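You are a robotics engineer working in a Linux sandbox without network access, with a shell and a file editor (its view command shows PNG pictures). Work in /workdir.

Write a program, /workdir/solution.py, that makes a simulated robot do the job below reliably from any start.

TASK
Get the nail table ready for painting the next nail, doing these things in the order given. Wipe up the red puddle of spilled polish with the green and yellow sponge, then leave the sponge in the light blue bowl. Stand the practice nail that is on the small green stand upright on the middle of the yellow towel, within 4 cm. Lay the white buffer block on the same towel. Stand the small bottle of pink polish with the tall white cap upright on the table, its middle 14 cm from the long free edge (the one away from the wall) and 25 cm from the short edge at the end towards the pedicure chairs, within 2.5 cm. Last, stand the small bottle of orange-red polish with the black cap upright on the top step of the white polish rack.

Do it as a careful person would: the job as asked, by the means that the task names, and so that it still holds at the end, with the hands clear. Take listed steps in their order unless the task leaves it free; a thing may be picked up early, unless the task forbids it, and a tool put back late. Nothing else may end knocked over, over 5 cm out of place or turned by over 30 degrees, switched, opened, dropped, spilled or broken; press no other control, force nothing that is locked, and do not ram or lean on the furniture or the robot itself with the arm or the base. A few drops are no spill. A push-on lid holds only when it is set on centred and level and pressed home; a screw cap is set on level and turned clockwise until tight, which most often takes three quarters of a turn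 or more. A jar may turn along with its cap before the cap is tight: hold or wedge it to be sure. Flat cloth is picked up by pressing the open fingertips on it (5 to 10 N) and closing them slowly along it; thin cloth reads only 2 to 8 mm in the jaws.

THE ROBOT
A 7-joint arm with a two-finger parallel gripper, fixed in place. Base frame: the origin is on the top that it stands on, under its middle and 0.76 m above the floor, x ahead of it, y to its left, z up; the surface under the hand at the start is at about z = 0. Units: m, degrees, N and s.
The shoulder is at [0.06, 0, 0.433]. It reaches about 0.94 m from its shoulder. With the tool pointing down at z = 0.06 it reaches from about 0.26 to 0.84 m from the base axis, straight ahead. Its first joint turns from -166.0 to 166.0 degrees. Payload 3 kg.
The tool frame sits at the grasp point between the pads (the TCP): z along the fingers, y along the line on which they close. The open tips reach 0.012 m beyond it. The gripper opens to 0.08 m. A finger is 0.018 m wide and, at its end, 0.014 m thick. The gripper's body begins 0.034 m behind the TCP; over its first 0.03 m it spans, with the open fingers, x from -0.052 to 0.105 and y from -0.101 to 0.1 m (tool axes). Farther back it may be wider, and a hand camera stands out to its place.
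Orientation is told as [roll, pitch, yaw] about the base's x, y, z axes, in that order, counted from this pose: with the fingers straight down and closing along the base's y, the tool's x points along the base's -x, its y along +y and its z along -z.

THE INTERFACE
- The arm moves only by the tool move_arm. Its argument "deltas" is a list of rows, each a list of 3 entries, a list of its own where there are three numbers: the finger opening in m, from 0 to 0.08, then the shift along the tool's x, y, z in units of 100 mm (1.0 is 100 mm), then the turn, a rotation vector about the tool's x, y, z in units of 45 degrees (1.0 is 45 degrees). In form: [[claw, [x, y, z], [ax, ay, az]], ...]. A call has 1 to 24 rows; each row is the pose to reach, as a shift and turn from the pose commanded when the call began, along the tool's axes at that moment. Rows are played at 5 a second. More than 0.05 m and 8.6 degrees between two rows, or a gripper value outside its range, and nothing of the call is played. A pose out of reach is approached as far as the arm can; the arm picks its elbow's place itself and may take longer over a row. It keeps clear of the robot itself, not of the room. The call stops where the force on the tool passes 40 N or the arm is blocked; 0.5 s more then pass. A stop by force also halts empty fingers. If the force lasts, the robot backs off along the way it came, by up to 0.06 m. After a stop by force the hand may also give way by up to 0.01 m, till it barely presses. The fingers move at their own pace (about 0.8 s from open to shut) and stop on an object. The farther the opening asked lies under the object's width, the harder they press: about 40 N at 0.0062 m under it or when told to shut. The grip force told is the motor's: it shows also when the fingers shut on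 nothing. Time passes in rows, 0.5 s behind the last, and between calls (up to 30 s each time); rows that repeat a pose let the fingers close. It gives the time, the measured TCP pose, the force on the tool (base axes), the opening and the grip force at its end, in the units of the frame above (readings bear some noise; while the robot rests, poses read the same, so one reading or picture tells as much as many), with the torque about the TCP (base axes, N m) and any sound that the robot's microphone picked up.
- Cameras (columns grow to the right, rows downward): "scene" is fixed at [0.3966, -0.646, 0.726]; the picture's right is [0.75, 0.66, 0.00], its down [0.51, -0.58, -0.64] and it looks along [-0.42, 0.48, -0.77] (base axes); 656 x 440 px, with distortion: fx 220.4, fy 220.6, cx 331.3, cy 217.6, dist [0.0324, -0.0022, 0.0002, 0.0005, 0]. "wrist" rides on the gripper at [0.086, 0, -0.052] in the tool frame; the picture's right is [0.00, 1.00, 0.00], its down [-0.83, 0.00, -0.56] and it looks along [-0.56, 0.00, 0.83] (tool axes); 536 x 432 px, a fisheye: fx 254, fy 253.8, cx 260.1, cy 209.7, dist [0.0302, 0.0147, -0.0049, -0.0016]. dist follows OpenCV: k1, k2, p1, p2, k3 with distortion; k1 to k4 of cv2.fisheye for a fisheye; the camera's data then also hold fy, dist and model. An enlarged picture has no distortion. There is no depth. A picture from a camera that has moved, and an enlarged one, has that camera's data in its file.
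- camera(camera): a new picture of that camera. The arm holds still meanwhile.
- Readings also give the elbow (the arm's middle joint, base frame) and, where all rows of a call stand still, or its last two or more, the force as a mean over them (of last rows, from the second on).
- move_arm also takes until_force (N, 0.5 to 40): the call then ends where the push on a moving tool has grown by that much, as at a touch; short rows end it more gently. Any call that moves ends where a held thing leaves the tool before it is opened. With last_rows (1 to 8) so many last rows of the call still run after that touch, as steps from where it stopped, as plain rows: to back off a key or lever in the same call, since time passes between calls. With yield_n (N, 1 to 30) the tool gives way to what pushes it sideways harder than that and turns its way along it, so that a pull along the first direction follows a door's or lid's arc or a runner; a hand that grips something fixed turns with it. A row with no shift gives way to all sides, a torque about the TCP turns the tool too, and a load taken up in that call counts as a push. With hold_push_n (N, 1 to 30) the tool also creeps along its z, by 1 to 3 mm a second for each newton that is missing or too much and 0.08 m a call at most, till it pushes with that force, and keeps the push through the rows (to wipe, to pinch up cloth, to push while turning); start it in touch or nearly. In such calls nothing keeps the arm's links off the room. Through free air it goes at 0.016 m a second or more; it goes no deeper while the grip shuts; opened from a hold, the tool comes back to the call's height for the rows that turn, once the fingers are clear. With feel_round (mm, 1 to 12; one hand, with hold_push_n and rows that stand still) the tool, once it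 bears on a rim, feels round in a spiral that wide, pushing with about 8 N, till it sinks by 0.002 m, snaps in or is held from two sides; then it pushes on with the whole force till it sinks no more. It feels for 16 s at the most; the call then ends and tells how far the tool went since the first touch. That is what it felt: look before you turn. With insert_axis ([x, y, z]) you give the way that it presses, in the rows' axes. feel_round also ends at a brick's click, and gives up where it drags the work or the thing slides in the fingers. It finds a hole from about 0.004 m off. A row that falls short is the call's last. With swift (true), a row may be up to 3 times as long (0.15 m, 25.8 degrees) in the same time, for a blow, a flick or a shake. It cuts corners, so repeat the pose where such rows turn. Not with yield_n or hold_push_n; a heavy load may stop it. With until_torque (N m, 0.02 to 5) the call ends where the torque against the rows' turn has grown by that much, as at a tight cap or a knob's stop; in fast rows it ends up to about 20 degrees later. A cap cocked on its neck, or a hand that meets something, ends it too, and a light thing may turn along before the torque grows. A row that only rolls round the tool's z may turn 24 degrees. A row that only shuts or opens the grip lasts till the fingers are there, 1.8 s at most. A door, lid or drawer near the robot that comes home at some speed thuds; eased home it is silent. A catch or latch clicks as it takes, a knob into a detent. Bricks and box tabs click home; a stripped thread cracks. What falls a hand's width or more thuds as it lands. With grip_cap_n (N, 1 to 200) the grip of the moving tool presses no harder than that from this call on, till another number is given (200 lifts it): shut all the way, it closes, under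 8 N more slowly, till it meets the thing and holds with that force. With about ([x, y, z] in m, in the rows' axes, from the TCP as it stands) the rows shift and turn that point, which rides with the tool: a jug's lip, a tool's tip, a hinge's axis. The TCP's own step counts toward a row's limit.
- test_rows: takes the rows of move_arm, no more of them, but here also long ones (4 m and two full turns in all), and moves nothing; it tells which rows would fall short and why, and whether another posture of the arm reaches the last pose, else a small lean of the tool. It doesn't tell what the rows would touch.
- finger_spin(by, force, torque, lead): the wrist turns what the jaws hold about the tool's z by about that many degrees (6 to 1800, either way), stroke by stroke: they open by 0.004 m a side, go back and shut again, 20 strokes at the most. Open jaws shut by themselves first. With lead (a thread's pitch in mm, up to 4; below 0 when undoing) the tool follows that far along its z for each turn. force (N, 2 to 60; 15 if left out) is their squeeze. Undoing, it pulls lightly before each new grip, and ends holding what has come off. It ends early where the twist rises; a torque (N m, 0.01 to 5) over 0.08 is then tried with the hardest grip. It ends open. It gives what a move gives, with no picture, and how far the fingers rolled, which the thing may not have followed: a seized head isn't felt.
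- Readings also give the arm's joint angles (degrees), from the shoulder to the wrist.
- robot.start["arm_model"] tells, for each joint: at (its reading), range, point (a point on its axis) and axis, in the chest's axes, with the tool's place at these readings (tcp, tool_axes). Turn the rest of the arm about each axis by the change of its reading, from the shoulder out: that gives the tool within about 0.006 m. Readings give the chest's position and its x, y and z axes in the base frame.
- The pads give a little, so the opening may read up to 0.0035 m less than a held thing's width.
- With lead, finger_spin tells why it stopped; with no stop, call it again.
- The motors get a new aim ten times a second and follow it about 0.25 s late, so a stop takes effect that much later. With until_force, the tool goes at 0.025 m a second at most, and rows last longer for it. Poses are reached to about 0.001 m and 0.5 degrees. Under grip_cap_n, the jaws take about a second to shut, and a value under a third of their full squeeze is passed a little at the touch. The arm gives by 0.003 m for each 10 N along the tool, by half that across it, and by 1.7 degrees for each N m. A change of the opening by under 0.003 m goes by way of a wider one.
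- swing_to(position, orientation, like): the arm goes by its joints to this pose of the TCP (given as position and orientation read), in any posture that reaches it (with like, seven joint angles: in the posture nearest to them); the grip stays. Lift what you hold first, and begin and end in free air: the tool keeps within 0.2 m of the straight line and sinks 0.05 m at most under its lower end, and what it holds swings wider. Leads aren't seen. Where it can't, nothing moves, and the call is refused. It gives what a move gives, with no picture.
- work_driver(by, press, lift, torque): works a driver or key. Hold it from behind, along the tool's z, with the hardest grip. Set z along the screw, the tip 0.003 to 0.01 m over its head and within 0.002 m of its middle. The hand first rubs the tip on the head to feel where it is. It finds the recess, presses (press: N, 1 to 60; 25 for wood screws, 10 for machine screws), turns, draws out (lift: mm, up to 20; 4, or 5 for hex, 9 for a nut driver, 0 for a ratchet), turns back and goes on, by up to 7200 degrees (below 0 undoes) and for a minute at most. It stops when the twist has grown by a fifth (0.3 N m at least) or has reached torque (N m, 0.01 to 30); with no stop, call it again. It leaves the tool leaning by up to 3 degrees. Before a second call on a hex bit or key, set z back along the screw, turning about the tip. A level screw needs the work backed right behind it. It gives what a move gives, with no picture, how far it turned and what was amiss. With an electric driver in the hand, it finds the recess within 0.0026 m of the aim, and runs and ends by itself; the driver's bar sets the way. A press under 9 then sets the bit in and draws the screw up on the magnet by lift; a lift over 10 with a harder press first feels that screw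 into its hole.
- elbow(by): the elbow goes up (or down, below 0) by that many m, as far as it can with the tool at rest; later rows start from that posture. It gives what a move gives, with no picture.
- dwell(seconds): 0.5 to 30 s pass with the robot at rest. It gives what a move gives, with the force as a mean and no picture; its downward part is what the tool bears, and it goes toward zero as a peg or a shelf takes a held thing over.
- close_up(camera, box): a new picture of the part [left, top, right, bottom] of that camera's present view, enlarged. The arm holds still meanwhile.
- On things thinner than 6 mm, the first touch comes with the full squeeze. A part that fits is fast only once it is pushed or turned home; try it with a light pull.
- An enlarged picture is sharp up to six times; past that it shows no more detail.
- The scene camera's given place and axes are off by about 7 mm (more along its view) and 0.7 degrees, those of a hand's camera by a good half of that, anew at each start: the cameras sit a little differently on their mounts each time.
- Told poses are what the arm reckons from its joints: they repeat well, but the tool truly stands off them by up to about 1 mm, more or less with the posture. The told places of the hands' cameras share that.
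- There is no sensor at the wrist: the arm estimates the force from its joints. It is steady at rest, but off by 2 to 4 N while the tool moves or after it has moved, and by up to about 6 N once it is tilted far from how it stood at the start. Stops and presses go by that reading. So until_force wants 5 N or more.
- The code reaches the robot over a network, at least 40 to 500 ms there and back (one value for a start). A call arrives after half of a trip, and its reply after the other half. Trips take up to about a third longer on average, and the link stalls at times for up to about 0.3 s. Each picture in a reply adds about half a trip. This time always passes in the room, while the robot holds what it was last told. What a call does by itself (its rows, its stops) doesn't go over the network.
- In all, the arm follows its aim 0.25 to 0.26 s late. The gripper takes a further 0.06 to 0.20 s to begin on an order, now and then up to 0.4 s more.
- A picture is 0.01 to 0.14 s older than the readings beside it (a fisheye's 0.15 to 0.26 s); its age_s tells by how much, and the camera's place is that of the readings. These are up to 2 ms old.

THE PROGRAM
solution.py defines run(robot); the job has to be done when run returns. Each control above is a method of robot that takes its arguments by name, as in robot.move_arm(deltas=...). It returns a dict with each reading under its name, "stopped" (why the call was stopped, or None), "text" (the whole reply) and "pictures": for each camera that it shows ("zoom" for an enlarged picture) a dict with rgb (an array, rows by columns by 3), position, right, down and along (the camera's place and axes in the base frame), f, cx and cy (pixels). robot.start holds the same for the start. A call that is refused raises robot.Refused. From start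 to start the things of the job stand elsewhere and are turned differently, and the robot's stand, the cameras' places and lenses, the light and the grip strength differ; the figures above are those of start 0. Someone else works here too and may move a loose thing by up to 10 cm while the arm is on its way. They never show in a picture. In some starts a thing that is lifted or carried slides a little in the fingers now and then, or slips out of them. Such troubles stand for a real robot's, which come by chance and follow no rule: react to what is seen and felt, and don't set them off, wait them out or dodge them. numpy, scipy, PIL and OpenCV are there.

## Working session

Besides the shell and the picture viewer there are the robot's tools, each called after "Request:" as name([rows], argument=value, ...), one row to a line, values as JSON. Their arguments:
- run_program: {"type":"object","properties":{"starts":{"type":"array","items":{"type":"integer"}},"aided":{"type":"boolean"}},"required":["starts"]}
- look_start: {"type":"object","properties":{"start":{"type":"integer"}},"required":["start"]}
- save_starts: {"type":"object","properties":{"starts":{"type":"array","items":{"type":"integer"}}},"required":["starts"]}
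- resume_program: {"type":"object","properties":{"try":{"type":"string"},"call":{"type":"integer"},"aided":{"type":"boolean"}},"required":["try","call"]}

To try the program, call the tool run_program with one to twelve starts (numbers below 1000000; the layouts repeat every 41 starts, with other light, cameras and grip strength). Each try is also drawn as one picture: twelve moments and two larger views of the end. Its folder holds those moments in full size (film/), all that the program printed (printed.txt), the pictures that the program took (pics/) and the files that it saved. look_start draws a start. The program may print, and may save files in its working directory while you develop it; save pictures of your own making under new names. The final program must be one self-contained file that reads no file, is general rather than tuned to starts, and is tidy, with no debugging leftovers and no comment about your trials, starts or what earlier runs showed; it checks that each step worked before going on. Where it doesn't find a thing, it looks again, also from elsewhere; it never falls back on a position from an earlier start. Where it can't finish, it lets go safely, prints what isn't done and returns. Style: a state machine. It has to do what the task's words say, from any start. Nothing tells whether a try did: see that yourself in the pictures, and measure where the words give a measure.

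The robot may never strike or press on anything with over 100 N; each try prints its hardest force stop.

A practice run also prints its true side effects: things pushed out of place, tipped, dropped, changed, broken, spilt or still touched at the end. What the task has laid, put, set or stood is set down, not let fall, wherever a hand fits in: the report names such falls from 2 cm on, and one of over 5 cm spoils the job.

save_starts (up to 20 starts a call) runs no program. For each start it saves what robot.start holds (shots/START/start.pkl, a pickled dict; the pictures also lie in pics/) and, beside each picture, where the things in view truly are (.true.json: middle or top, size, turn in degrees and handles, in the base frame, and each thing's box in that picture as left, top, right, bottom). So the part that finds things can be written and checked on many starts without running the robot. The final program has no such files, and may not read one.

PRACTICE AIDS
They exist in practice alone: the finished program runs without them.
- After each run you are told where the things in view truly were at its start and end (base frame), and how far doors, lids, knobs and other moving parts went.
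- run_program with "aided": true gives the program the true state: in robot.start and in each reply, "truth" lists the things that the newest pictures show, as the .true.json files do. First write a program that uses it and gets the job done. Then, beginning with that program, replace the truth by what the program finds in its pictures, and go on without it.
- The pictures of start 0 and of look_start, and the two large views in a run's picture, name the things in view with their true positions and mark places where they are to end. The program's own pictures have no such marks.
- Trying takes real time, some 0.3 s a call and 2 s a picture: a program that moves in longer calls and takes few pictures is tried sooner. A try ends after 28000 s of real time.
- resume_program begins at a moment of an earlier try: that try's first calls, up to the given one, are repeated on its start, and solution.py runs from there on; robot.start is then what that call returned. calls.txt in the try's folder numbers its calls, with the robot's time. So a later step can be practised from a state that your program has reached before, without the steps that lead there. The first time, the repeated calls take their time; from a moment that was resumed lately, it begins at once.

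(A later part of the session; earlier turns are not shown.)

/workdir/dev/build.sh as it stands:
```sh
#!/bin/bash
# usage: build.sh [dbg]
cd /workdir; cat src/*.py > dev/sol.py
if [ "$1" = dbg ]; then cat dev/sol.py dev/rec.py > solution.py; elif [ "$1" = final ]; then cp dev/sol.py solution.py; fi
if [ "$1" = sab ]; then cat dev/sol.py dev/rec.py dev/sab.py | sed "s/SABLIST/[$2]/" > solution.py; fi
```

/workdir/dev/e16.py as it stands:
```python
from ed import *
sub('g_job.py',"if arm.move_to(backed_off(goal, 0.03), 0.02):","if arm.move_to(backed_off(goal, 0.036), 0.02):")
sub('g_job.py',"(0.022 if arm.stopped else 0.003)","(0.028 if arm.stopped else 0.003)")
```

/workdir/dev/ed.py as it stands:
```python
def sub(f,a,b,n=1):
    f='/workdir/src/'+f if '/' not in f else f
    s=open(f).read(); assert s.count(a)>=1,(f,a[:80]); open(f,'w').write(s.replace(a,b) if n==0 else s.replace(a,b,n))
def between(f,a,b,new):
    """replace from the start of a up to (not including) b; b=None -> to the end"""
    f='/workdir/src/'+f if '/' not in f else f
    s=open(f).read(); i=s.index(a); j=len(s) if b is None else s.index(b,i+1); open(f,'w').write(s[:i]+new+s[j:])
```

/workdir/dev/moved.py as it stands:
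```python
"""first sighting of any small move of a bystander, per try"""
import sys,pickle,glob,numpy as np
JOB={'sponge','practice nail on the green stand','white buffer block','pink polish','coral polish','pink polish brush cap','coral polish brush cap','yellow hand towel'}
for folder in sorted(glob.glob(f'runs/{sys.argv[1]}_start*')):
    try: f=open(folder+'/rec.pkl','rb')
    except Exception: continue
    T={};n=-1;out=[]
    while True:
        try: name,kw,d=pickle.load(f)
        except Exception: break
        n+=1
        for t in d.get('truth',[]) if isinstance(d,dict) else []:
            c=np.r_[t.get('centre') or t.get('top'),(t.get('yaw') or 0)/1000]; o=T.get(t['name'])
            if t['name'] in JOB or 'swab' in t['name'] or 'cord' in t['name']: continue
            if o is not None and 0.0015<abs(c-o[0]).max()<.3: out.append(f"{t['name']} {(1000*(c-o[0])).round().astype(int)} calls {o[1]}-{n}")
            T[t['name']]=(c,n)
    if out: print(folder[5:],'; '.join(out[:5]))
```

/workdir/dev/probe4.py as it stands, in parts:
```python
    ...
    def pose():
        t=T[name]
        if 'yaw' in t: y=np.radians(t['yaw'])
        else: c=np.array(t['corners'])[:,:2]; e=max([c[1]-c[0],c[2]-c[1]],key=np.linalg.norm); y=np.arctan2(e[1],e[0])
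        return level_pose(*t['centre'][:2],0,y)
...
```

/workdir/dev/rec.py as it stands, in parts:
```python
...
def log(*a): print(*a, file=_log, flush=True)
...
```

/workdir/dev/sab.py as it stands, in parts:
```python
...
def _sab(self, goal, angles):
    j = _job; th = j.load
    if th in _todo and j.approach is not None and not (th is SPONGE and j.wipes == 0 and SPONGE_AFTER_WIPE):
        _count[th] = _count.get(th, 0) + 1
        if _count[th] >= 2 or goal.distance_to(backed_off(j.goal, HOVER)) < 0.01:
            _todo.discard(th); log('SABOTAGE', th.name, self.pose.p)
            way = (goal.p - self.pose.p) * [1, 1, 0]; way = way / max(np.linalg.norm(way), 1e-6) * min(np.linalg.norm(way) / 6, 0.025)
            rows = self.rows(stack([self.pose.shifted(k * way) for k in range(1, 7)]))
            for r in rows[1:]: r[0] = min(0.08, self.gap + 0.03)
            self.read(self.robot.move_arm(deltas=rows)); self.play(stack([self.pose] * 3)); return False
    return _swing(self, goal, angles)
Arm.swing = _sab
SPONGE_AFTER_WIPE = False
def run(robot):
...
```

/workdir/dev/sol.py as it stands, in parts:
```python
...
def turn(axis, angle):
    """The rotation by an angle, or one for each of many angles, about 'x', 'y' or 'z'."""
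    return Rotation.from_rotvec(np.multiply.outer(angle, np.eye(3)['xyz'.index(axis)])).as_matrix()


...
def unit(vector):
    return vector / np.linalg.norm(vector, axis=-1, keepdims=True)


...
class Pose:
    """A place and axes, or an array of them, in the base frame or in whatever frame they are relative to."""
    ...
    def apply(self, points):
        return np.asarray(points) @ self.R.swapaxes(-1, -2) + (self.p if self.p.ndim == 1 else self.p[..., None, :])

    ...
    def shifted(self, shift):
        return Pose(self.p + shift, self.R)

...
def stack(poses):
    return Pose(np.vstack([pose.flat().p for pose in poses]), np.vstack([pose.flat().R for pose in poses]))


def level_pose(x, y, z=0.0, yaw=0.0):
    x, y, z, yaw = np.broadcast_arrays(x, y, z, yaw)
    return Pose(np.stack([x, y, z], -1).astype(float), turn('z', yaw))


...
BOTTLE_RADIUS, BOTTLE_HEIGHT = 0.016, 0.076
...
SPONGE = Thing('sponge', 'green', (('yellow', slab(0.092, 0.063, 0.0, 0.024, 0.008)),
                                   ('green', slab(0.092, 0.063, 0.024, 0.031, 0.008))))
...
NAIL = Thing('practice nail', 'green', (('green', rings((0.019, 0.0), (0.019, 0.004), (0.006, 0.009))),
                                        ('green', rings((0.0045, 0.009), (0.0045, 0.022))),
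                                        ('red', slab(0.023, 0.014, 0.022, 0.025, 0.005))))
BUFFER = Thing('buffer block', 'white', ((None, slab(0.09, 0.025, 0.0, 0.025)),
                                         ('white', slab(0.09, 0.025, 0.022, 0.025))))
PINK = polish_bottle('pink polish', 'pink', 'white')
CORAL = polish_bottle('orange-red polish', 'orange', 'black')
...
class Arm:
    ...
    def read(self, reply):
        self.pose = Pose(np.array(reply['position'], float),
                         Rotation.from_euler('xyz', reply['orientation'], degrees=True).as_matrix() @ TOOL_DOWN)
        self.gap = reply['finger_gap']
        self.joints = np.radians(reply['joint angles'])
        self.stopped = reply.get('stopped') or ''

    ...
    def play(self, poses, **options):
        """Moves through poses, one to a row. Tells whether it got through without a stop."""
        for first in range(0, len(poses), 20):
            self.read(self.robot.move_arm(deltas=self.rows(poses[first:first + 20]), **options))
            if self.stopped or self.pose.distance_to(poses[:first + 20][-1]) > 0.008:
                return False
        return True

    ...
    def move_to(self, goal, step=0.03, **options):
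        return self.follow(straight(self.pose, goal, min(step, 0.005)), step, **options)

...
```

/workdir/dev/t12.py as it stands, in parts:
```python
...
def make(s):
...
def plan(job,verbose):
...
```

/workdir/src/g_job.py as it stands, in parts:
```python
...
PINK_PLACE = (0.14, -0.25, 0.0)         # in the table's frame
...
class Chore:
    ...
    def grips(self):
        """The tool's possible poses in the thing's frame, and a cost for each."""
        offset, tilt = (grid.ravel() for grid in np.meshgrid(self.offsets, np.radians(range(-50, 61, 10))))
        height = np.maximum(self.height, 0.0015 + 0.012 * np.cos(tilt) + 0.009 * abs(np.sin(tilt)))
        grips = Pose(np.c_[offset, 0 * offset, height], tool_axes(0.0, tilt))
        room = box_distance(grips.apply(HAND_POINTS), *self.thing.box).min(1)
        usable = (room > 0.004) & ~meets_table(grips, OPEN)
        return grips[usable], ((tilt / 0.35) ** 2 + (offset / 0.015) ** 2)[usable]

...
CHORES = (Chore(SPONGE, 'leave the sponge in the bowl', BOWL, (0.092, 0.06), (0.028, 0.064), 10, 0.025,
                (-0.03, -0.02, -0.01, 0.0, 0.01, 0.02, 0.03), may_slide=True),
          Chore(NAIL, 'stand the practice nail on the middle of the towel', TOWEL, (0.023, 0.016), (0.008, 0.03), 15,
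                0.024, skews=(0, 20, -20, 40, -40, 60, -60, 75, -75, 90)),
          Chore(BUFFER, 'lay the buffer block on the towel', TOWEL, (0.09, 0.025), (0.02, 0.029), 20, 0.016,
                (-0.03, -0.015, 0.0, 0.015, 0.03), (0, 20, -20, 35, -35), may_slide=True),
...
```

```bash
cd /workdir/dev; cat > e17.py <<'E'
from ed import *
sub('g_job.py',"        offset, tilt = (grid.ravel() for grid in np.meshgrid(self.offsets, np.radians(range(-50, 61, 10))))\n",
"        tilts = np.radians([-45, *range(-40, 71, 10)])\n        offset, tilt = (grid.ravel() for grid in np.meshgrid(self.offsets, tilts))\n")
sub('/workdir/dev/sab.py',"        if _count[th] >= 2 or","""        if th in (PINK, CORAL):
            _todo.discard(th); log('SABOTAGE', th.name, self.pose.p)
            to = j.scene.table.apply([0.25 if th is CORAL else 0.14, -0.5, 0]); way = unit((to - self.pose.p) * [1, 1, 0])
            self.move_to(self.pose.shifted(way * (0.0 if th is CORAL else 0.06)))
            rows = self.rows(stack([self.pose.shifted(k * 0.042 * way) for k in range(1, 6)]))
            for r in rows[1:]: r[0] = min(0.08, self.gap + 0.03)
            self.read(self.robot.move_arm(deltas=rows)); self.play(stack([self.pose] * 3)); return False
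        if _count[th] >= 2 or""")
E
python e17.py; cd ..; dev/build.sh sab "PINK, CORAL"; cat > dev/t30.py <<'E'
from t12 import *
rng=np.random.default_rng(0)
for s in map(int,sys.argv[1:]):
  for th in (PINK,CORAL):
    o=[]
    for yaw in np.radians(range(0,360,45)):
        job=make(s); sc=job.scene; job.spill=job.spill*False; job.chores=[c for c in CHORES if c.thing is th]
        for t in (SPONGE,NAIL,BUFFER): sc.poses.pop(t)
        if th is CORAL: sc.poses[PINK]=sc.table@level_pose(*PINK_PLACE)
        p=sc.poses[th].p+(0 if th is CORAL else sc.table.R@[-.08,.15,0])
        sc.poses[th]=level_pose(*p[:2],BOTTLE_RADIUS,yaw)@Pose(np.array([-0.015,0,0]),turn('y',np.pi/2))
        r=plan(job,True)[0]; o.append(('FAIL '+r.split('!!!')[1][:30]) if '!!!' in r else r.split(' op=')[0].split('ti=')[1]+'$'+r.split('$')[1].split()[0]+('A' if 'ASIDE' in r else ''))
    print(s,th.name,o,flush=True)
E
python dev/t30.py 0 3 & python dev/t30.py 4 35; wait
```

```text
4 pink polish ['-20$26', '45$11', '45$6', '45$13', 'FAIL  the hand has no room to take ', 'FAIL  the hand has no room to take ', 'FAIL  the hand has no room to take ', 'FAIL  the hand has no room to take ']
0 pink polish ['-20$18', '45$11', '45$6', '45$6', '45$7', '-20$18', 'FAIL  the hand has no room to take ', '-20$30']
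0 orange-red polish ['45$18', '45$20', '45$23', 'FAIL  the hand has no room to take ', 'FAIL  the hand has no room to take ', 'FAIL  the hand has no room to take ', 'FAIL  the hand has no room to take ', '45$19']
4 orange-red polish ['45$50A', '45$52A', '45$57A', 'FAIL  the hand has no room to take ', 'FAIL  the hand has no room to take ', 'FAIL  the hand has no room to take ', '45$62A', '45$50A']
3 pink polish ['45$11', '45$6', '45$6', '45$7', '-20$25', 'FAIL  the hand has no room to take ', '45$15', '-20$18']
35 pink polish ['FAIL  the hand has no room to take ', 'FAIL  the hand has no room to take ', 'FAIL  the hand has no room to take ', 'FAIL  the hand has no room to take ', 'FAIL  the hand has no room to take ', 'FAIL  the hand has no room to take ', 'FAIL  the hand has no room to take ', 'FAIL  the hand has no room to take ']
3 orange-red polish ['45$21', '45$25', '45$20', 'FAIL  the hand has no room to take ', 'FAIL  the hand has no room to take ', 'FAIL  the hand has no room to take ', '45$20', '45$19']
35 orange-red polish ['45$50A', '45$53A', 'FAIL  the hand has no room to take ', 'FAIL  the hand has no room to take ', 'FAIL  the hand has no room to take ', '-20$80A', '45$58A', '45$50A']
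```

```bash
cd /workdir; sed -i 's/\*range(-40, 71, 10)\]/*range(-40, 81, 10)]/' src/g_job.py; dev/build.sh sab "PINK, CORAL"; (python dev/t30.py 0 3 & python dev/t30.py 4 20; wait) | sed 's/FAIL  the hand has no room to take /X/g'
```

```text
4 pink polish ['-20$26', '45$11', '45$6', '45$13', 'X', 'X', 'X', 'X']
0 pink polish ['-20$18', '45$11', '45$6', '45$6', '45$7', '-20$18', '-10$19', '-10$22']
0 orange-red polish ['45$18', '45$20', '45$23', 'X', 'X', 'X', 'X', '45$19']
4 orange-red polish ['45$50A', '45$52A', '45$57A', 'X', 'X', 'X', '45$62A', '45$50A']
3 pink polish ['45$11', '45$6', '45$6', '45$7', '-10$19', '-10$20', '45$15', '-20$18']
20 pink polish ['45$11', '45$6', '45$6', '45$7', '-20$17', '-10$18', '-20$19', '-20$19']
3 orange-red polish ['45$21', '45$25', '45$20', 'X', 'X', 'X', '45$20', '45$19']
20 orange-red polish ['45$20', '45$24', '45$19', '45$38', 'X', 'X', '45$20', '45$19']
```

```bash
cd /workdir; sed -i 's/^SPONGE_AFTER_WIPE = False/SPONGE_AFTER_WIPE = True/' dev/sab.py; dev/build.sh sab "SPONGE, PINK, CORAL"; python -c "import solution"
```

```text
(no output)
```

Request:
run_program(starts=[210,211,212,213,217,239], aided=true)

```text
start 210: the program ran to its end; ended at 253 s after 154 calls; force stops 0; side effects: none; picture: runs/029_start210/film.png
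truly, at the start (base frame, m): sponge middle [0.119, -0.229, 0.016]; soak bowl middle [0.285, -0.446, 0.028], turned 174.0 degrees; practice nail on the green stand middle [0.379, 0.153, 0.013], turned -132.0 degrees; yellow hand towel middle [0.287, 0.582, 0.003], its own corners [[0.133, 0.432, 0.003], [0.415, 0.427, 0.003], [0.431, 0.714, 0.003], [0.148, 0.72, 0.003]], 100% lying open; white buffer block middle [0.207, 0.372, 0.013], turned 154.0 degrees; pink polish middle [0.2, 0.1, 0.025], turned -90.0 degrees; nail table top [0.255, 0.025, 0.0], turned 0.0 degrees; coral polish middle [0.26, 0.03, 0.025], turned -70.0 degrees; top step of the polish rack top [0.585, -0.06, 0.061], turned 0.0 degrees; taupe polish brush cap middle [0.587, -0.02, 0.104], turned -95.0 degrees; teal polish brush cap middle [0.587, -0.075, 0.104], turned -94.0 degrees; white polish brush cap middle [0.523, 0.005, 0.054], turned -84.0 degrees; black polish brush cap middle [0.523, 0.07, 0.054], turned -88.0 degrees; taupe polish middle [0.587, -0.02, 0.087], turned -95.0 degrees; mint polish brush cap middle [0.523, -0.06, 0.054], turned -101.0 degrees; yellow polish brush cap middle [0.587, -0.13, 0.104], turned -80.0 degrees
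truly, at the end (base frame, m): sponge middle [0.285, -0.447, 0.036]; soak bowl middle [0.285, -0.446, 0.028], turned 174.0 degrees; practice nail on the green stand middle [0.379, 0.153, 0.013], turned -132.0 degrees; yellow hand towel middle [0.287, 0.582, 0.003], its own corners [[0.133, 0.432, 0.003], [0.415, 0.427, 0.003], [0.431, 0.714, 0.003], [0.148, 0.72, 0.003]], 100% lying open; white buffer block middle [0.207, 0.372, 0.013], turned 154.0 degrees; pink polish middle [0.021, 0.501, 0.025], turned -2.0 degrees; nail table top [0.255, 0.025, 0.0], turned 0.0 degrees; coral polish middle [0.585, 0.047, 0.087], turned 69.0 degrees; top step of the polish rack top [0.585, -0.06, 0.061], turned 0.0 degrees; coral polish brush cap middle [0.585, 0.047, 0.104], turned 69.0 degrees; taupe polish brush cap middle [0.587, -0.02, 0.104], turned -95.0 degrees; black polish brush cap middle [0.523, 0.07, 0.054], turned -88.0 degrees; taupe polish middle [0.587, -0.02, 0.087], turned -95.0 degrees; white polish brush cap middle [0.523, 0.005, 0.054], turned -84.0 degrees; teal polish brush cap middle [0.587, -0.075, 0.104], turned -94.0 degrees; black polish middle [0.523, 0.07, 0.037], turned -88.0 degrees
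truly, parts that move: nail lamp key slides from 0 (shut) to 2 (open) mm: -0 at the start, -0 to -0 on the way, -0 at the end; sanitiser spray trigger turns from 0 (shut) to 20 (open) degrees: -0 at the start, -0 to -0 on the way, -0 at the end; massage lotion pump slides from 0 (shut) to 13 (open) mm: -0 at the start, -0 to -0 on the way, -0 at the end
CARRY: the sponge has left the fingers
The table is ready.
CARRY: the hand did not get there ()
The table is ready.
CARRY: the orange-red polish has left the fingers
The table is ready.

start 211: the program ran to its end; ended at 424 s after 243 calls; force stops 0; side effects: sponge tipped; sponge was dropped, not set down; picture: runs/029_start211/film.png
truly, at the start (base frame, m): sponge middle [0.323, 0.018, 0.016]; soak bowl middle [0.24, -0.21, 0.028], turned 0.0 degrees; practice nail on the green stand middle [0.324, 0.297, 0.013], turned 57.0 degrees; yellow hand towel middle [0.287, 0.782, 0.003], its own corners [[0.133, 0.632, 0.003], [0.415, 0.627, 0.003], [0.431, 0.914, 0.003], [0.148, 0.92, 0.003]], 100% lying open; white buffer block middle [0.172, 0.462, 0.013], turned -75.0 degrees; pink polish middle [0.2, 0.3, 0.025], turned -90.0 degrees; nail table top [0.255, 0.225, 0.0], turned 0.0 degrees; coral polish middle [0.26, 0.23, 0.025], turned -70.0 degrees; nail lamp key middle [0.36, 0.5, 0.099], slid to -0.0 (shut 0.0, open 0.002); pink polish brush cap middle [0.2, 0.3, 0.042], turned -90.0 degrees; nail lamp middle [0.4, 0.5, 0.049], turned 0.0 degrees; coral polish brush cap middle [0.26, 0.23, 0.042], turned -70.0 degrees; black polish brush cap middle [0.545, 0.317, 0.054], turned -104.0 degrees; white polish brush cap middle [0.527, 0.254, 0.054], turned -100.0 degrees; black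 polish middle [0.545, 0.317, 0.037], turned -104.0 degrees; mint polish brush cap middle [0.508, 0.192, 0.054], turned -118.0 degrees
truly, at the end (base frame, m): sponge middle [0.326, 0.1, 0.016]; soak bowl middle [0.24, -0.21, 0.028], turned 0.0 degrees; practice nail on the green stand middle [0.324, 0.297, 0.013], turned 57.0 degrees; yellow hand towel middle [0.287, 0.782, 0.003], its own corners [[0.133, 0.632, 0.003], [0.415, 0.627, 0.003], [0.431, 0.914, 0.003], [0.148, 0.92, 0.003]], 100% lying open; white buffer block middle [0.172, 0.462, 0.013], turned -75.0 degrees; pink polish middle [0.021, 0.702, 0.025], turned -76.0 degrees; nail table top [0.255, 0.225, 0.0], turned 0.0 degrees; coral polish middle [0.597, 0.278, 0.087], turned 99.0 degrees; top step of the polish rack top [0.568, 0.174, 0.061], turned -17.0 degrees; coral polish brush cap middle [0.597, 0.278, 0.104], turned 99.0 degrees; taupe polish brush cap middle [0.581, 0.212, 0.104], turned -111.0 degrees; taupe polish middle [0.581, 0.212, 0.087], turned -111.0 degrees; white polish brush cap middle [0.527, 0.254, 0.054], turned -100.0 degrees; black polish brush cap middle [0.545, 0.317, 0.054], turned -104.0 degrees; teal polish brush cap middle [0.565, 0.159, 0.104], turned -111.0 degrees; teal polish middle [0.565, 0.159, 0.087], turned -111.0 degrees
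truly, parts that move: nail lamp key slides from 0 (shut) to 2 (open) mm: -0 at the start, -0 to -0 on the way, -0 at the end; sanitiser spray trigger turns from 0 (shut) to 20 (open) degrees: -0 at the start, -0 to -0 on the way, -0 at the end
CARRY: the sponge has left the fingers
SEARCH: the sponge is not found
SEARCH: the sponge is not found
SEARCH: the sponge is not found
Not done: leave the sponge in the bowl.
CARRY: the pink polish has left the fingers
GRIP: the pink polish has left the fingers
The table is ready.
CARRY: the orange-red polish has left the fingers
The table is ready.

start 212: the program ran to its end; ended at 263 s after 152 calls; force stops 0; side effects: none; picture: runs/029_start212/film.png
truly, at the start (base frame, m): sponge middle [0.25, -0.141, 0.016]; soak bowl middle [0.01, -0.297, 0.028], turned 30.0 degrees; practice nail on the green stand middle [0.497, 0.052, 0.013], turned 16.0 degrees; yellow hand towel middle [0.756, 0.421, 0.003], its own corners [[0.541, 0.424, 0.003], [0.737, 0.221, 0.003], [0.951, 0.413, 0.003], [0.755, 0.617, 0.003]], 100% lying open; white buffer block middle [0.514, 0.244, 0.013], turned 154.0 degrees; pink polish middle [0.353, 0.142, 0.025], turned -135.0 degrees; nail table top [0.339, 0.05, 0.0], turned -45.0 degrees; coral polish middle [0.346, 0.05, 0.025], turned -115.0 degrees; top step of the polish rack top [0.513, -0.244, 0.061], turned -45.0 degrees; nail lamp key middle [0.608, 0.17, 0.099], slid to -0.0 (shut 0.0, open 0.002); pink polish brush cap middle [0.353, 0.142, 0.042], turned -135.0 degrees; nail lamp middle [0.636, 0.142, 0.049], turned -45.0 degrees; coral polish brush cap middle [0.346, 0.05, 0.042], turned -115.0 degrees; black polish brush cap middle [0.561,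 -0.108, 0.054], turned -133.0 degrees; nail lamp plug middle [0.915, 0.104, 0.2], turned -135.0 degrees; black polish middle [0.561, -0.108, 0.037], turned -133.0 degrees
truly, at the end (base frame, m): sponge middle [0.011, -0.297, 0.036]; soak bowl middle [0.01, -0.297, 0.028], turned 30.0 degrees; practice nail on the green stand middle [0.497, 0.052, 0.013], turned 16.0 degrees; yellow hand towel middle [0.756, 0.421, 0.003], its own corners [[0.541, 0.424, 0.003], [0.737, 0.221, 0.003], [0.951, 0.413, 0.003], [0.755, 0.617, 0.003]], 100% lying open; white buffer block middle [0.514, 0.244, 0.013], turned 154.0 degrees; pink polish middle [0.511, 0.553, 0.025], turned -133.0 degrees; nail table top [0.339, 0.05, 0.0], turned -45.0 degrees; coral polish middle [0.589, -0.169, 0.087], turned 81.0 degrees; top step of the polish rack top [0.513, -0.244, 0.061], turned -45.0 degrees; coral polish brush cap middle [0.589, -0.169, 0.104], turned 81.0 degrees; taupe polish brush cap middle [0.542, -0.217, 0.104], turned -140.0 degrees; taupe polish middle [0.542, -0.217, 0.087], turned -140.0 degrees; black polish brush cap middle [0.561, -0.108, 0.054], turned -133.0 degrees; white polish brush cap middle [0.515, -0.154, 0.054], turned -129.0 degrees; teal polish brush cap middle [0.504, -0.256, 0.104], turned -139.0 degrees; teal polish middle [0.504, -0.256, 0.087], turned -139.0 degrees
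truly, parts that move: nail lamp key slides from 0 (shut) to 2 (open) mm: -0 at the start, -0 to -0 on the way, -0 at the end; sanitiser spray trigger turns from 0 (shut) to 20 (open) degrees: -0 at the start, -0 to -0 on the way, -0 at the end
CARRY: the sponge has left the fingers
The table is ready.
CARRY: the pink polish has left the fingers
The table is ready.
CARRY: the orange-red polish has left the fingers
The table is ready.

start 213: the program ran to its end; ended at 321 s after 167 calls; force stops 0; side effects: none; picture: runs/029_start213/film.png
truly, at the start (base frame, m): sponge middle [0.245, -0.212, 0.016]; soak bowl middle [0.021, -0.318, 0.028], turned -45.0 degrees; practice nail on the green stand middle [0.501, -0.027, 0.013], turned -30.0 degrees; yellow hand towel middle [0.756, 0.35, 0.003], its own corners [[0.541, 0.353, 0.003], [0.737, 0.15, 0.003], [0.951, 0.342, 0.003], [0.755, 0.546, 0.003]], 100% lying open; white buffer block middle [0.563, 0.229, 0.013], turned -52.0 degrees; pink polish middle [0.354, 0.071, 0.025], turned -135.0 degrees; nail table top [0.339, -0.021, 0.0], turned -45.0 degrees; coral polish middle [0.346, -0.021, 0.025], turned -115.0 degrees; top step of the polish rack top [0.513, -0.314, 0.061], turned -45.0 degrees; pink polish brush cap middle [0.354, 0.071, 0.042], turned -135.0 degrees; nail lamp key middle [0.608, 0.099, 0.099], slid to -0.0 (shut 0.0, open 0.002)
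truly, at the end (base frame, m): sponge middle [0.022, -0.318, 0.037]; soak bowl middle [0.021, -0.318, 0.028], turned -45.0 degrees; practice nail on the green stand middle [0.501, -0.027, 0.013], turned -30.0 degrees; yellow hand towel middle [0.756, 0.35, 0.003], its own corners [[0.541, 0.353, 0.003], [0.737, 0.15, 0.003], [0.951, 0.342, 0.003], [0.755, 0.546, 0.003]], 100% lying open; white buffer block middle [0.563, 0.229, 0.013], turned -52.0 degrees; pink polish middle [0.507, 0.479, 0.025], turned -129.0 degrees; nail table top [0.339, -0.021, 0.0], turned -45.0 degrees; coral polish middle [0.591, -0.238, 0.087], turned 64.0 degrees; top step of the polish rack top [0.513, -0.314, 0.061], turned -45.0 degrees; coral polish brush cap middle [0.591, -0.238, 0.104], turned 64.0 degrees; taupe polish brush cap middle [0.542, -0.288, 0.104], turned -140.0 degrees; black polish brush cap middle [0.561, -0.179, 0.054], turned -133.0 degrees; taupe polish middle [0.542, -0.288, 0.087], turned -140.0 degrees; white polish brush cap middle [0.515, -0.225, 0.054], turned -129.0 degrees; teal polish brush cap middle [0.504, -0.326, 0.104], turned -139.0 degrees; teal polish middle [0.504, -0.326, 0.087], turned -139.0 degrees
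truly, parts that move: nail lamp key slides from 0 (shut) to 2 (open) mm: -0 at the start, -0 to -0 on the way, -0 at the end; sanitiser spray trigger turns from 0 (shut) to 20 (open) degrees: -0 at the start, -0 to -0 on the way, -0 at the end; massage lotion pump slides from 0 (shut) to 13 (open) mm: -0 at the start, -0 to -0 on the way, -0 at the end
CARRY: the sponge has left the fingers
The table is ready.
CARRY: the pink polish has left the fingers
GRIP: the pink polish has left the fingers
The table is ready.
CARRY: the orange-red polish has left the fingers
The table is ready.

start 217: the program ran to its end; ended at 331 s after 176 calls; force stops 0; side effects: polish pink tipped; polish pink was dropped, not set down; pink polish was let fall 15 cm into its place; picture: runs/029_start217/film.png
truly, at the start (base frame, m): sponge middle [0.376, 0.018, 0.016]; soak bowl middle [0.287, -0.21, 0.028], turned 10.0 degrees; practice nail on the green stand middle [0.297, 0.313, 0.013], turned -74.0 degrees; yellow hand towel middle [0.287, 0.782, 0.003], its own corners [[0.133, 0.632, 0.003], [0.415, 0.627, 0.003], [0.431, 0.914, 0.003], [0.148, 0.92, 0.003]], 100% lying open; white buffer block middle [0.039, 0.584, 0.013], turned 148.0 degrees; pink polish middle [0.2, 0.3, 0.025], turned -90.0 degrees; nail table top [0.255, 0.225, 0.0], turned 0.0 degrees; coral polish middle [0.26, 0.23, 0.025], turned -70.0 degrees; top step of the polish rack top [0.585, 0.113, 0.061], turned -1.0 degrees; nail lamp key middle [0.36, 0.5, 0.099], slid to -0.0 (shut 0.0, open 0.002); pink polish brush cap middle [0.2, 0.3, 0.042], turned -90.0 degrees; nail lamp middle [0.4, 0.5, 0.049], turned 0.0 degrees; coral polish brush cap middle [0.26, 0.23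, 0.042], turned -70.0 degrees
truly, at the end (base frame, m): sponge middle [0.288, -0.21, 0.036]; soak bowl middle [0.287, -0.21, 0.028], turned 10.0 degrees; practice nail on the green stand middle [0.297, 0.313, 0.013], turned -74.0 degrees; yellow hand towel middle [0.287, 0.782, 0.003], its own corners [[0.133, 0.632, 0.003], [0.415, 0.627, 0.003], [0.431, 0.914, 0.003], [0.148, 0.92, 0.003]], 100% lying open; white buffer block middle [0.039, 0.584, 0.013], turned 148.0 degrees; pink polish middle [0.079, 0.651, 0.016], turned -129.0 degrees; nail table top [0.255, 0.225, 0.0], turned 0.0 degrees; coral polish middle [0.588, 0.222, 0.087], turned 91.0 degrees; top step of the polish rack top [0.585, 0.113, 0.061], turned -1.0 degrees; coral polish brush cap middle [0.588, 0.222, 0.104], turned 91.0 degrees; taupe polish brush cap middle [0.588, 0.153, 0.104], turned -96.0 degrees; black polish brush cap middle [0.525, 0.245, 0.054], turned -89.0 degrees; taupe polish middle [0.588, 0.153, 0.087], turned -96.0 degrees; white polish brush cap middle [0.524, 0.18, 0.054], turned -85.0 degrees; teal polish brush cap middle [0.587, 0.098, 0.104], turned -95.0 degrees; teal polish middle [0.587, 0.098, 0.087], turned -95.0 degrees
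truly, parts that move: nail lamp key slides from 0 (shut) to 2 (open) mm: -0 at the start, -0 to -0 on the way, -0 at the end; sanitiser spray trigger turns from 0 (shut) to 20 (open) degrees: -0 at the start, -0 to -0 on the way, -0 at the end; massage lotion pump slides from 0 (shut) to 13 (open) mm: -0 at the start, -0 to -0 on the way, -0 at the end
CARRY: the sponge has left the fingers
The table is ready.
CARRY: the pink polish has left the fingers
CHECK_PLACE: the pink polish is not at its place
REACH: the pink polish is not seen under the hand
REACH: the pink polish is not seen under the hand
Not done: stand the pink polish at its place.
CARRY: the orange-red polish has left the fingers
The table is ready.

start 239: the program ran to its end; ended at 323 s after 151 calls; force stops 0; side effects: none; picture: runs/029_start239/film.png
truly, at the start (base frame, m): sponge middle [0.331, 0.009, 0.016]; soak bowl middle [0.288, -0.227, 0.028], turned 87.0 degrees; practice nail on the green stand middle [0.425, 0.316, 0.013], turned -135.0 degrees; yellow hand towel middle [0.287, 0.782, 0.003], its own corners [[0.133, 0.632, 0.003], [0.415, 0.627, 0.003], [0.431, 0.914, 0.003], [0.148, 0.92, 0.003]], 100% lying open; white buffer block middle [0.184, 0.475, 0.013], turned -167.0 degrees; pink polish middle [0.2, 0.3, 0.025], turned -90.0 degrees; nail table top [0.255, 0.225, 0.0], turned 0.0 degrees; coral polish middle [0.26, 0.23, 0.025], turned -70.0 degrees; top step of the polish rack top [0.585, 0.14, 0.061], turned 0.0 degrees; black polish brush cap middle [0.523, 0.27, 0.054], turned -88.0 degrees; taupe polish brush cap middle [0.587, 0.18, 0.104], turned -95.0 degrees; white polish brush cap middle [0.523, 0.205, 0.054], turned -84.0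 degrees; teal polish brush cap middle [0.587, 0.125, 0.104], turned -94.0 degrees; taupe polish middle [0.587, 0.18, 0.087], turned -95.0 degrees; black polish middle [0.523, 0.27, 0.037], turned -88.0 degrees; mint polish brush cap middle [0.523, 0.14, 0.054], turned -101.0 degrees
truly, at the end (base frame, m): sponge middle [0.289, -0.227, 0.038]; soak bowl middle [0.288, -0.227, 0.028], turned 87.0 degrees; practice nail on the green stand middle [0.425, 0.316, 0.013], turned -135.0 degrees; yellow hand towel middle [0.287, 0.782, 0.003], its own corners [[0.133, 0.632, 0.003], [0.415, 0.627, 0.003], [0.431, 0.914, 0.003], [0.148, 0.92, 0.003]], 100% lying open; white buffer block middle [0.184, 0.475, 0.013], turned -167.0 degrees; pink polish middle [0.022, 0.697, 0.025], turned -80.0 degrees; nail table top [0.255, 0.225, 0.0], turned 0.0 degrees; coral polish middle [0.584, 0.247, 0.087], turned 104.0 degrees; top step of the polish rack top [0.585, 0.14, 0.061], turned 0.0 degrees; coral polish brush cap middle [0.584, 0.247, 0.104], turned 104.0 degrees; taupe polish brush cap middle [0.587, 0.18, 0.104], turned -95.0 degrees; black polish brush cap middle [0.523, 0.27, 0.054], turned -88.0 degrees; taupe polish middle [0.587, 0.18, 0.087], turned -95.0 degrees; white polish brush cap middle [0.523, 0.205, 0.054], turned -84.0 degrees; teal polish brush cap middle [0.587, 0.125, 0.104], turned -94.0 degrees; teal polish middle [0.587, 0.125, 0.087], turned -94.0 degrees
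truly, parts that move: sanitiser spray trigger turns from 0 (shut) to 20 (open) degrees: -0 at the start, -0 to -0 on the way, -0 at the end; nail lamp key slides from 0 (shut) to 2 (open) mm: -0 at the start, -0 to -0 on the way, -0 at the end
CARRY: the sponge has left the fingers
The table is ready.
CARRY: the pink polish has left the fingers
The table is ready.
CARRY: the orange-red polish has left the fingers
The table is ready.
```

```bash
cd /workdir; for s in 210 211 212 213 217 239; do echo "== $s"; grep 'SABOTAGE\|truth:.*\(polish\|sponge\)\|find.*up=0\|!!!\|ASIDE\|plan.*tilt=\(45\|-10\|-20\).*0.058' runs/029_start$s/log.txt | grep -v 'left the fingers' | sed 's/  */ /g' | cut -c1-130 | head -22; done; python dev/moved.py 029
```

```text
== 210
SABOTAGE sponge [ 0.4345 -0.0599 0.1886]
 truth: sponge [ 0.425 -0.06 0.176] -> [ 0.411 -0.108 0.016] tilt None
SABOTAGE pink polish [0.2262 0.0911 0.1341]
 truth: pink polish [0.179 0.129 0.1 ] -> [0.173 0.133 0.1 ] tilt 1
!!! Trouble('the hand did not get there ()')
SABOTAGE orange-red polish [0.2816 0.0321 0.1356]
 truth: coral polish [0.28 0.032 0.102] -> [0.233 0.096 0.025] tilt 0
== 211
SABOTAGE sponge [0.4304 0.1141 0.1883]
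 truth: sponge [0.433 0.113 0.177] -> [0.326 0.1 0.016] tilt None
!!! Trouble('the sponge is not found')
!!! Trouble('the sponge is not found')
!!! Trouble('the sponge is not found')
SABOTAGE pink polish [0.2013 0.306 0.1381]
 truth: pink polish [0.155 0.344 0.105] -> [0.097 0.388 0.025] tilt 0
SABOTAGE orange-red polish [0.2797 0.2353 0.1357]
 truth: coral polish [0.28 0.235 0.102] -> [0.237 0.293 0.025] tilt 0
== 212
SABOTAGE sponge [ 0.4103 -0.1323 0.188 ]
 truth: sponge [ 0.406 -0.129 0.172] -> [ 0.415 -0.137 0.016] tilt None
SABOTAGE pink polish [0.3574 0.1464 0.1379]
 truth: pink polish [0.353 0.206 0.105] -> [0.337 0.353 0.025] tilt 0
 plan p=[0.335 0.354 0.058] az=52 r=0.45 tw=-161 tilt=-10 cost=1 hold [0. 0. 0.058] open 0.042 clear [0.08]
SABOTAGE orange-red polish [0.3658 0.0579 0.1353]
 truth: coral polish [0.366 0.058 0.101] -> [0.39 0.177 0.025] tilt 0
== 213
SABOTAGE sponge [ 0.4093 -0.2029 0.1876]
 truth: sponge [ 0.415 -0.208 0.176] -> [ 0.381 -0.242 0.016] tilt None
 plan p=[0.353 0.071 0.058] az=14 r=0.30 tw=-190 tilt=-20 cost=1 hold [0. 0. 0.058] open 0.042 clear [0.0317]
SABOTAGE pink polish [0.3688 0.0791 0.1367]
 truth: pink polish [0.356 0.136 0.104] -> [0.347 0.19 0.025] tilt 0
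 truth: pink polish [0.347 0.19 0.025] -> [0.349 0.199 0.025] tilt 0
 plan p=[0.349 0.2 0.058] az=35 r=0.35 tw=-179 tilt=-10 cost=1 hold [0. 0. 0.058] open 0.042 clear [0.08]
SABOTAGE orange-red polish [ 0.3679 -0.0228 0.1351]
 truth: coral polish [ 0.367 -0.023 0.102] -> [0.377 0.039 0.025] tilt 0
== 217
SABOTAGE sponge [0.4343 0.1397 0.1866]
 truth: sponge [0.425 0.14 0.174] -> [0.437 0.141 0.016] tilt None
SABOTAGE pink polish [0.2022 0.3036 0.137 ]
 truth: pink polish [0.156 0.343 0.104] -> [0.098 0.393 0.025] tilt 0
 truth: pink polish [0.019 0.697 0.025] -> [0.023 0.692 0.025] tilt 3
 truth: pink polish [0.023 0.692 0.025] -> [0.024 0.69 0.104] tilt 0
 truth: pink polish [0.024 0.69 0.104] -> [0.035 0.677 0.028] tilt 29
 truth: pink polish [0.035 0.677 0.028] -> [0.079 0.652 0.016] tilt 93
 find pink polish n=2 score=0.66 [0.056 0.664 0.016] yaw=-38 up=0.00 err [-22.9 12.7] tyaw=-129
!!! Trouble('the pink polish is not at its place')
 find pink polish n=2 score=0.59 [0.062 0.664 0.016] yaw=-39 up=0.00 err [-17.3 12.8] tyaw=-129
 plan p=[0.107 0.627 0.019] az=86 r=0.63 tw=-55 tilt=-20 cost=18 hold [0. 0. 0.058] open 0.042 clear [0.0133]
 find pink polish n=1 score=0.52 [0.058 0.666 0.016] yaw=-39 up=0.00 err [-21. 15.] tyaw=-129
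!!! Trouble('the pink polish is not seen under the hand')
 find pink polish n=2 score=0.73 [0.06 0.664 0.016] yaw=-38 up=0.00 err [-19. 12.8] tyaw=-129
 plan p=[0.106 0.628 0.019] az=86 r=0.63 tw=-57 tilt=-20 cost=18 hold [0. 0. 0.058] open 0.042 clear [0.0133]
 find pink polish n=1 score=0.51 [0.058 0.666 0.016] yaw=-39 up=0.00 err [-20.6 14.8] tyaw=-129
!!! Trouble('the pink polish is not seen under the hand')
SABOTAGE orange-red polish [0.2805 0.2355 0.1356]
 truth: coral polish [0.28 0.236 0.102] -> [0.243 0.287 0.025] tilt 0
== 239
SABOTAGE sponge [0.4338 0.1392 0.1878]
 truth: sponge [0.448 0.139 0.178] -> [0.447 0.142 0.026] tilt None
SABOTAGE pink polish [0.201 0.3116 0.1366]
 truth: pink polish [0.154 0.35 0.104] -> [0.095 0.395 0.025] tilt 0
 plan p=[0.094 0.394 0.058] az=85 r=0.40 tw=-174 tilt=-10 cost=1 hold [0. 0. 0.058] open 0.042 clear [0.0601]
SABOTAGE orange-red polish [0.2748 0.2441 0.1353]
 truth: coral polish [0.275 0.245 0.102] -> [0.228 0.309 0.025] tilt 0
```

```bash
cd /workdir && ls . src dev runs | head -150 && wc -l src/*.py
```

```text
.:
dev
pics
runs
shots
solution.py
src
start0

dev:
base.py
build.sh
c1.py
c2.py
data.py
descents.pkl
drags.py
e0.npy
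e1.py
e10.py
e11.py
e12.py
e13.py
e14.py
e15.py
e16.py
e17.py
e2.py
e3.py
e4.py
e5.py
e6.py
e7.py
e8.py
e9.py
ed.py
geo.py
hand.py
lg
m.png
m0.png
m1.png
m12.png
m2.png
m34.png
mont.py
moved.py
o.png
probe.py
probe2.py
probe3.py
probe4.py
probe_pts.pkl
rec.py
ref.pkl
replay.py
replay.txt
sab.py
showlog.py
sl
sol.py
t1.py
t10.py
t11.py
t12.py
t13.py
t2.py
t20.py
t21.py
t22.py
t23.py
t24.py
t25.py
t26.py
t27.py
t28.py
t29.py
t3.py
t30.py
t4.py
t5.py
t6.py
t7.py
t8.py
t9.py
tab.py
v0.py
v1.py
x.py

runs:
002_start1
005_start0
006_start0
007_start0
008_start0
009_start14
009_start16
009_start17
009_start20
009_start3
009_start35
009_start4
009_start9
010_start0
010_start14
010_start20
010_start3
010_start35
010_start4
011_start0
011_start20
011_start4
012_start0
012_start14
012_start16
012_start17
012_start20
012_start35
012_start5
012_start9
013_start14
013_start17
013_start20
013_start9
014_start14
015_start14
015_start15
015_start16
015_start24
015_start25
015_start27
015_start33
015_start35
016_start24
017_start24
018_start24
019_start24
020_start6
021_start6
022_start46
022_start55
022_start56
022_start57
022_start62
022_start65
022_start66
022_start70
022_start74
  214 src/a_head.py
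  306 src/b_view.py
  152 src/c_table.py
  148 src/d_arm.py
  186 src/e_plan.py
  112 src/f_scene.py
  625 src/g_job.py
 1743 total
```

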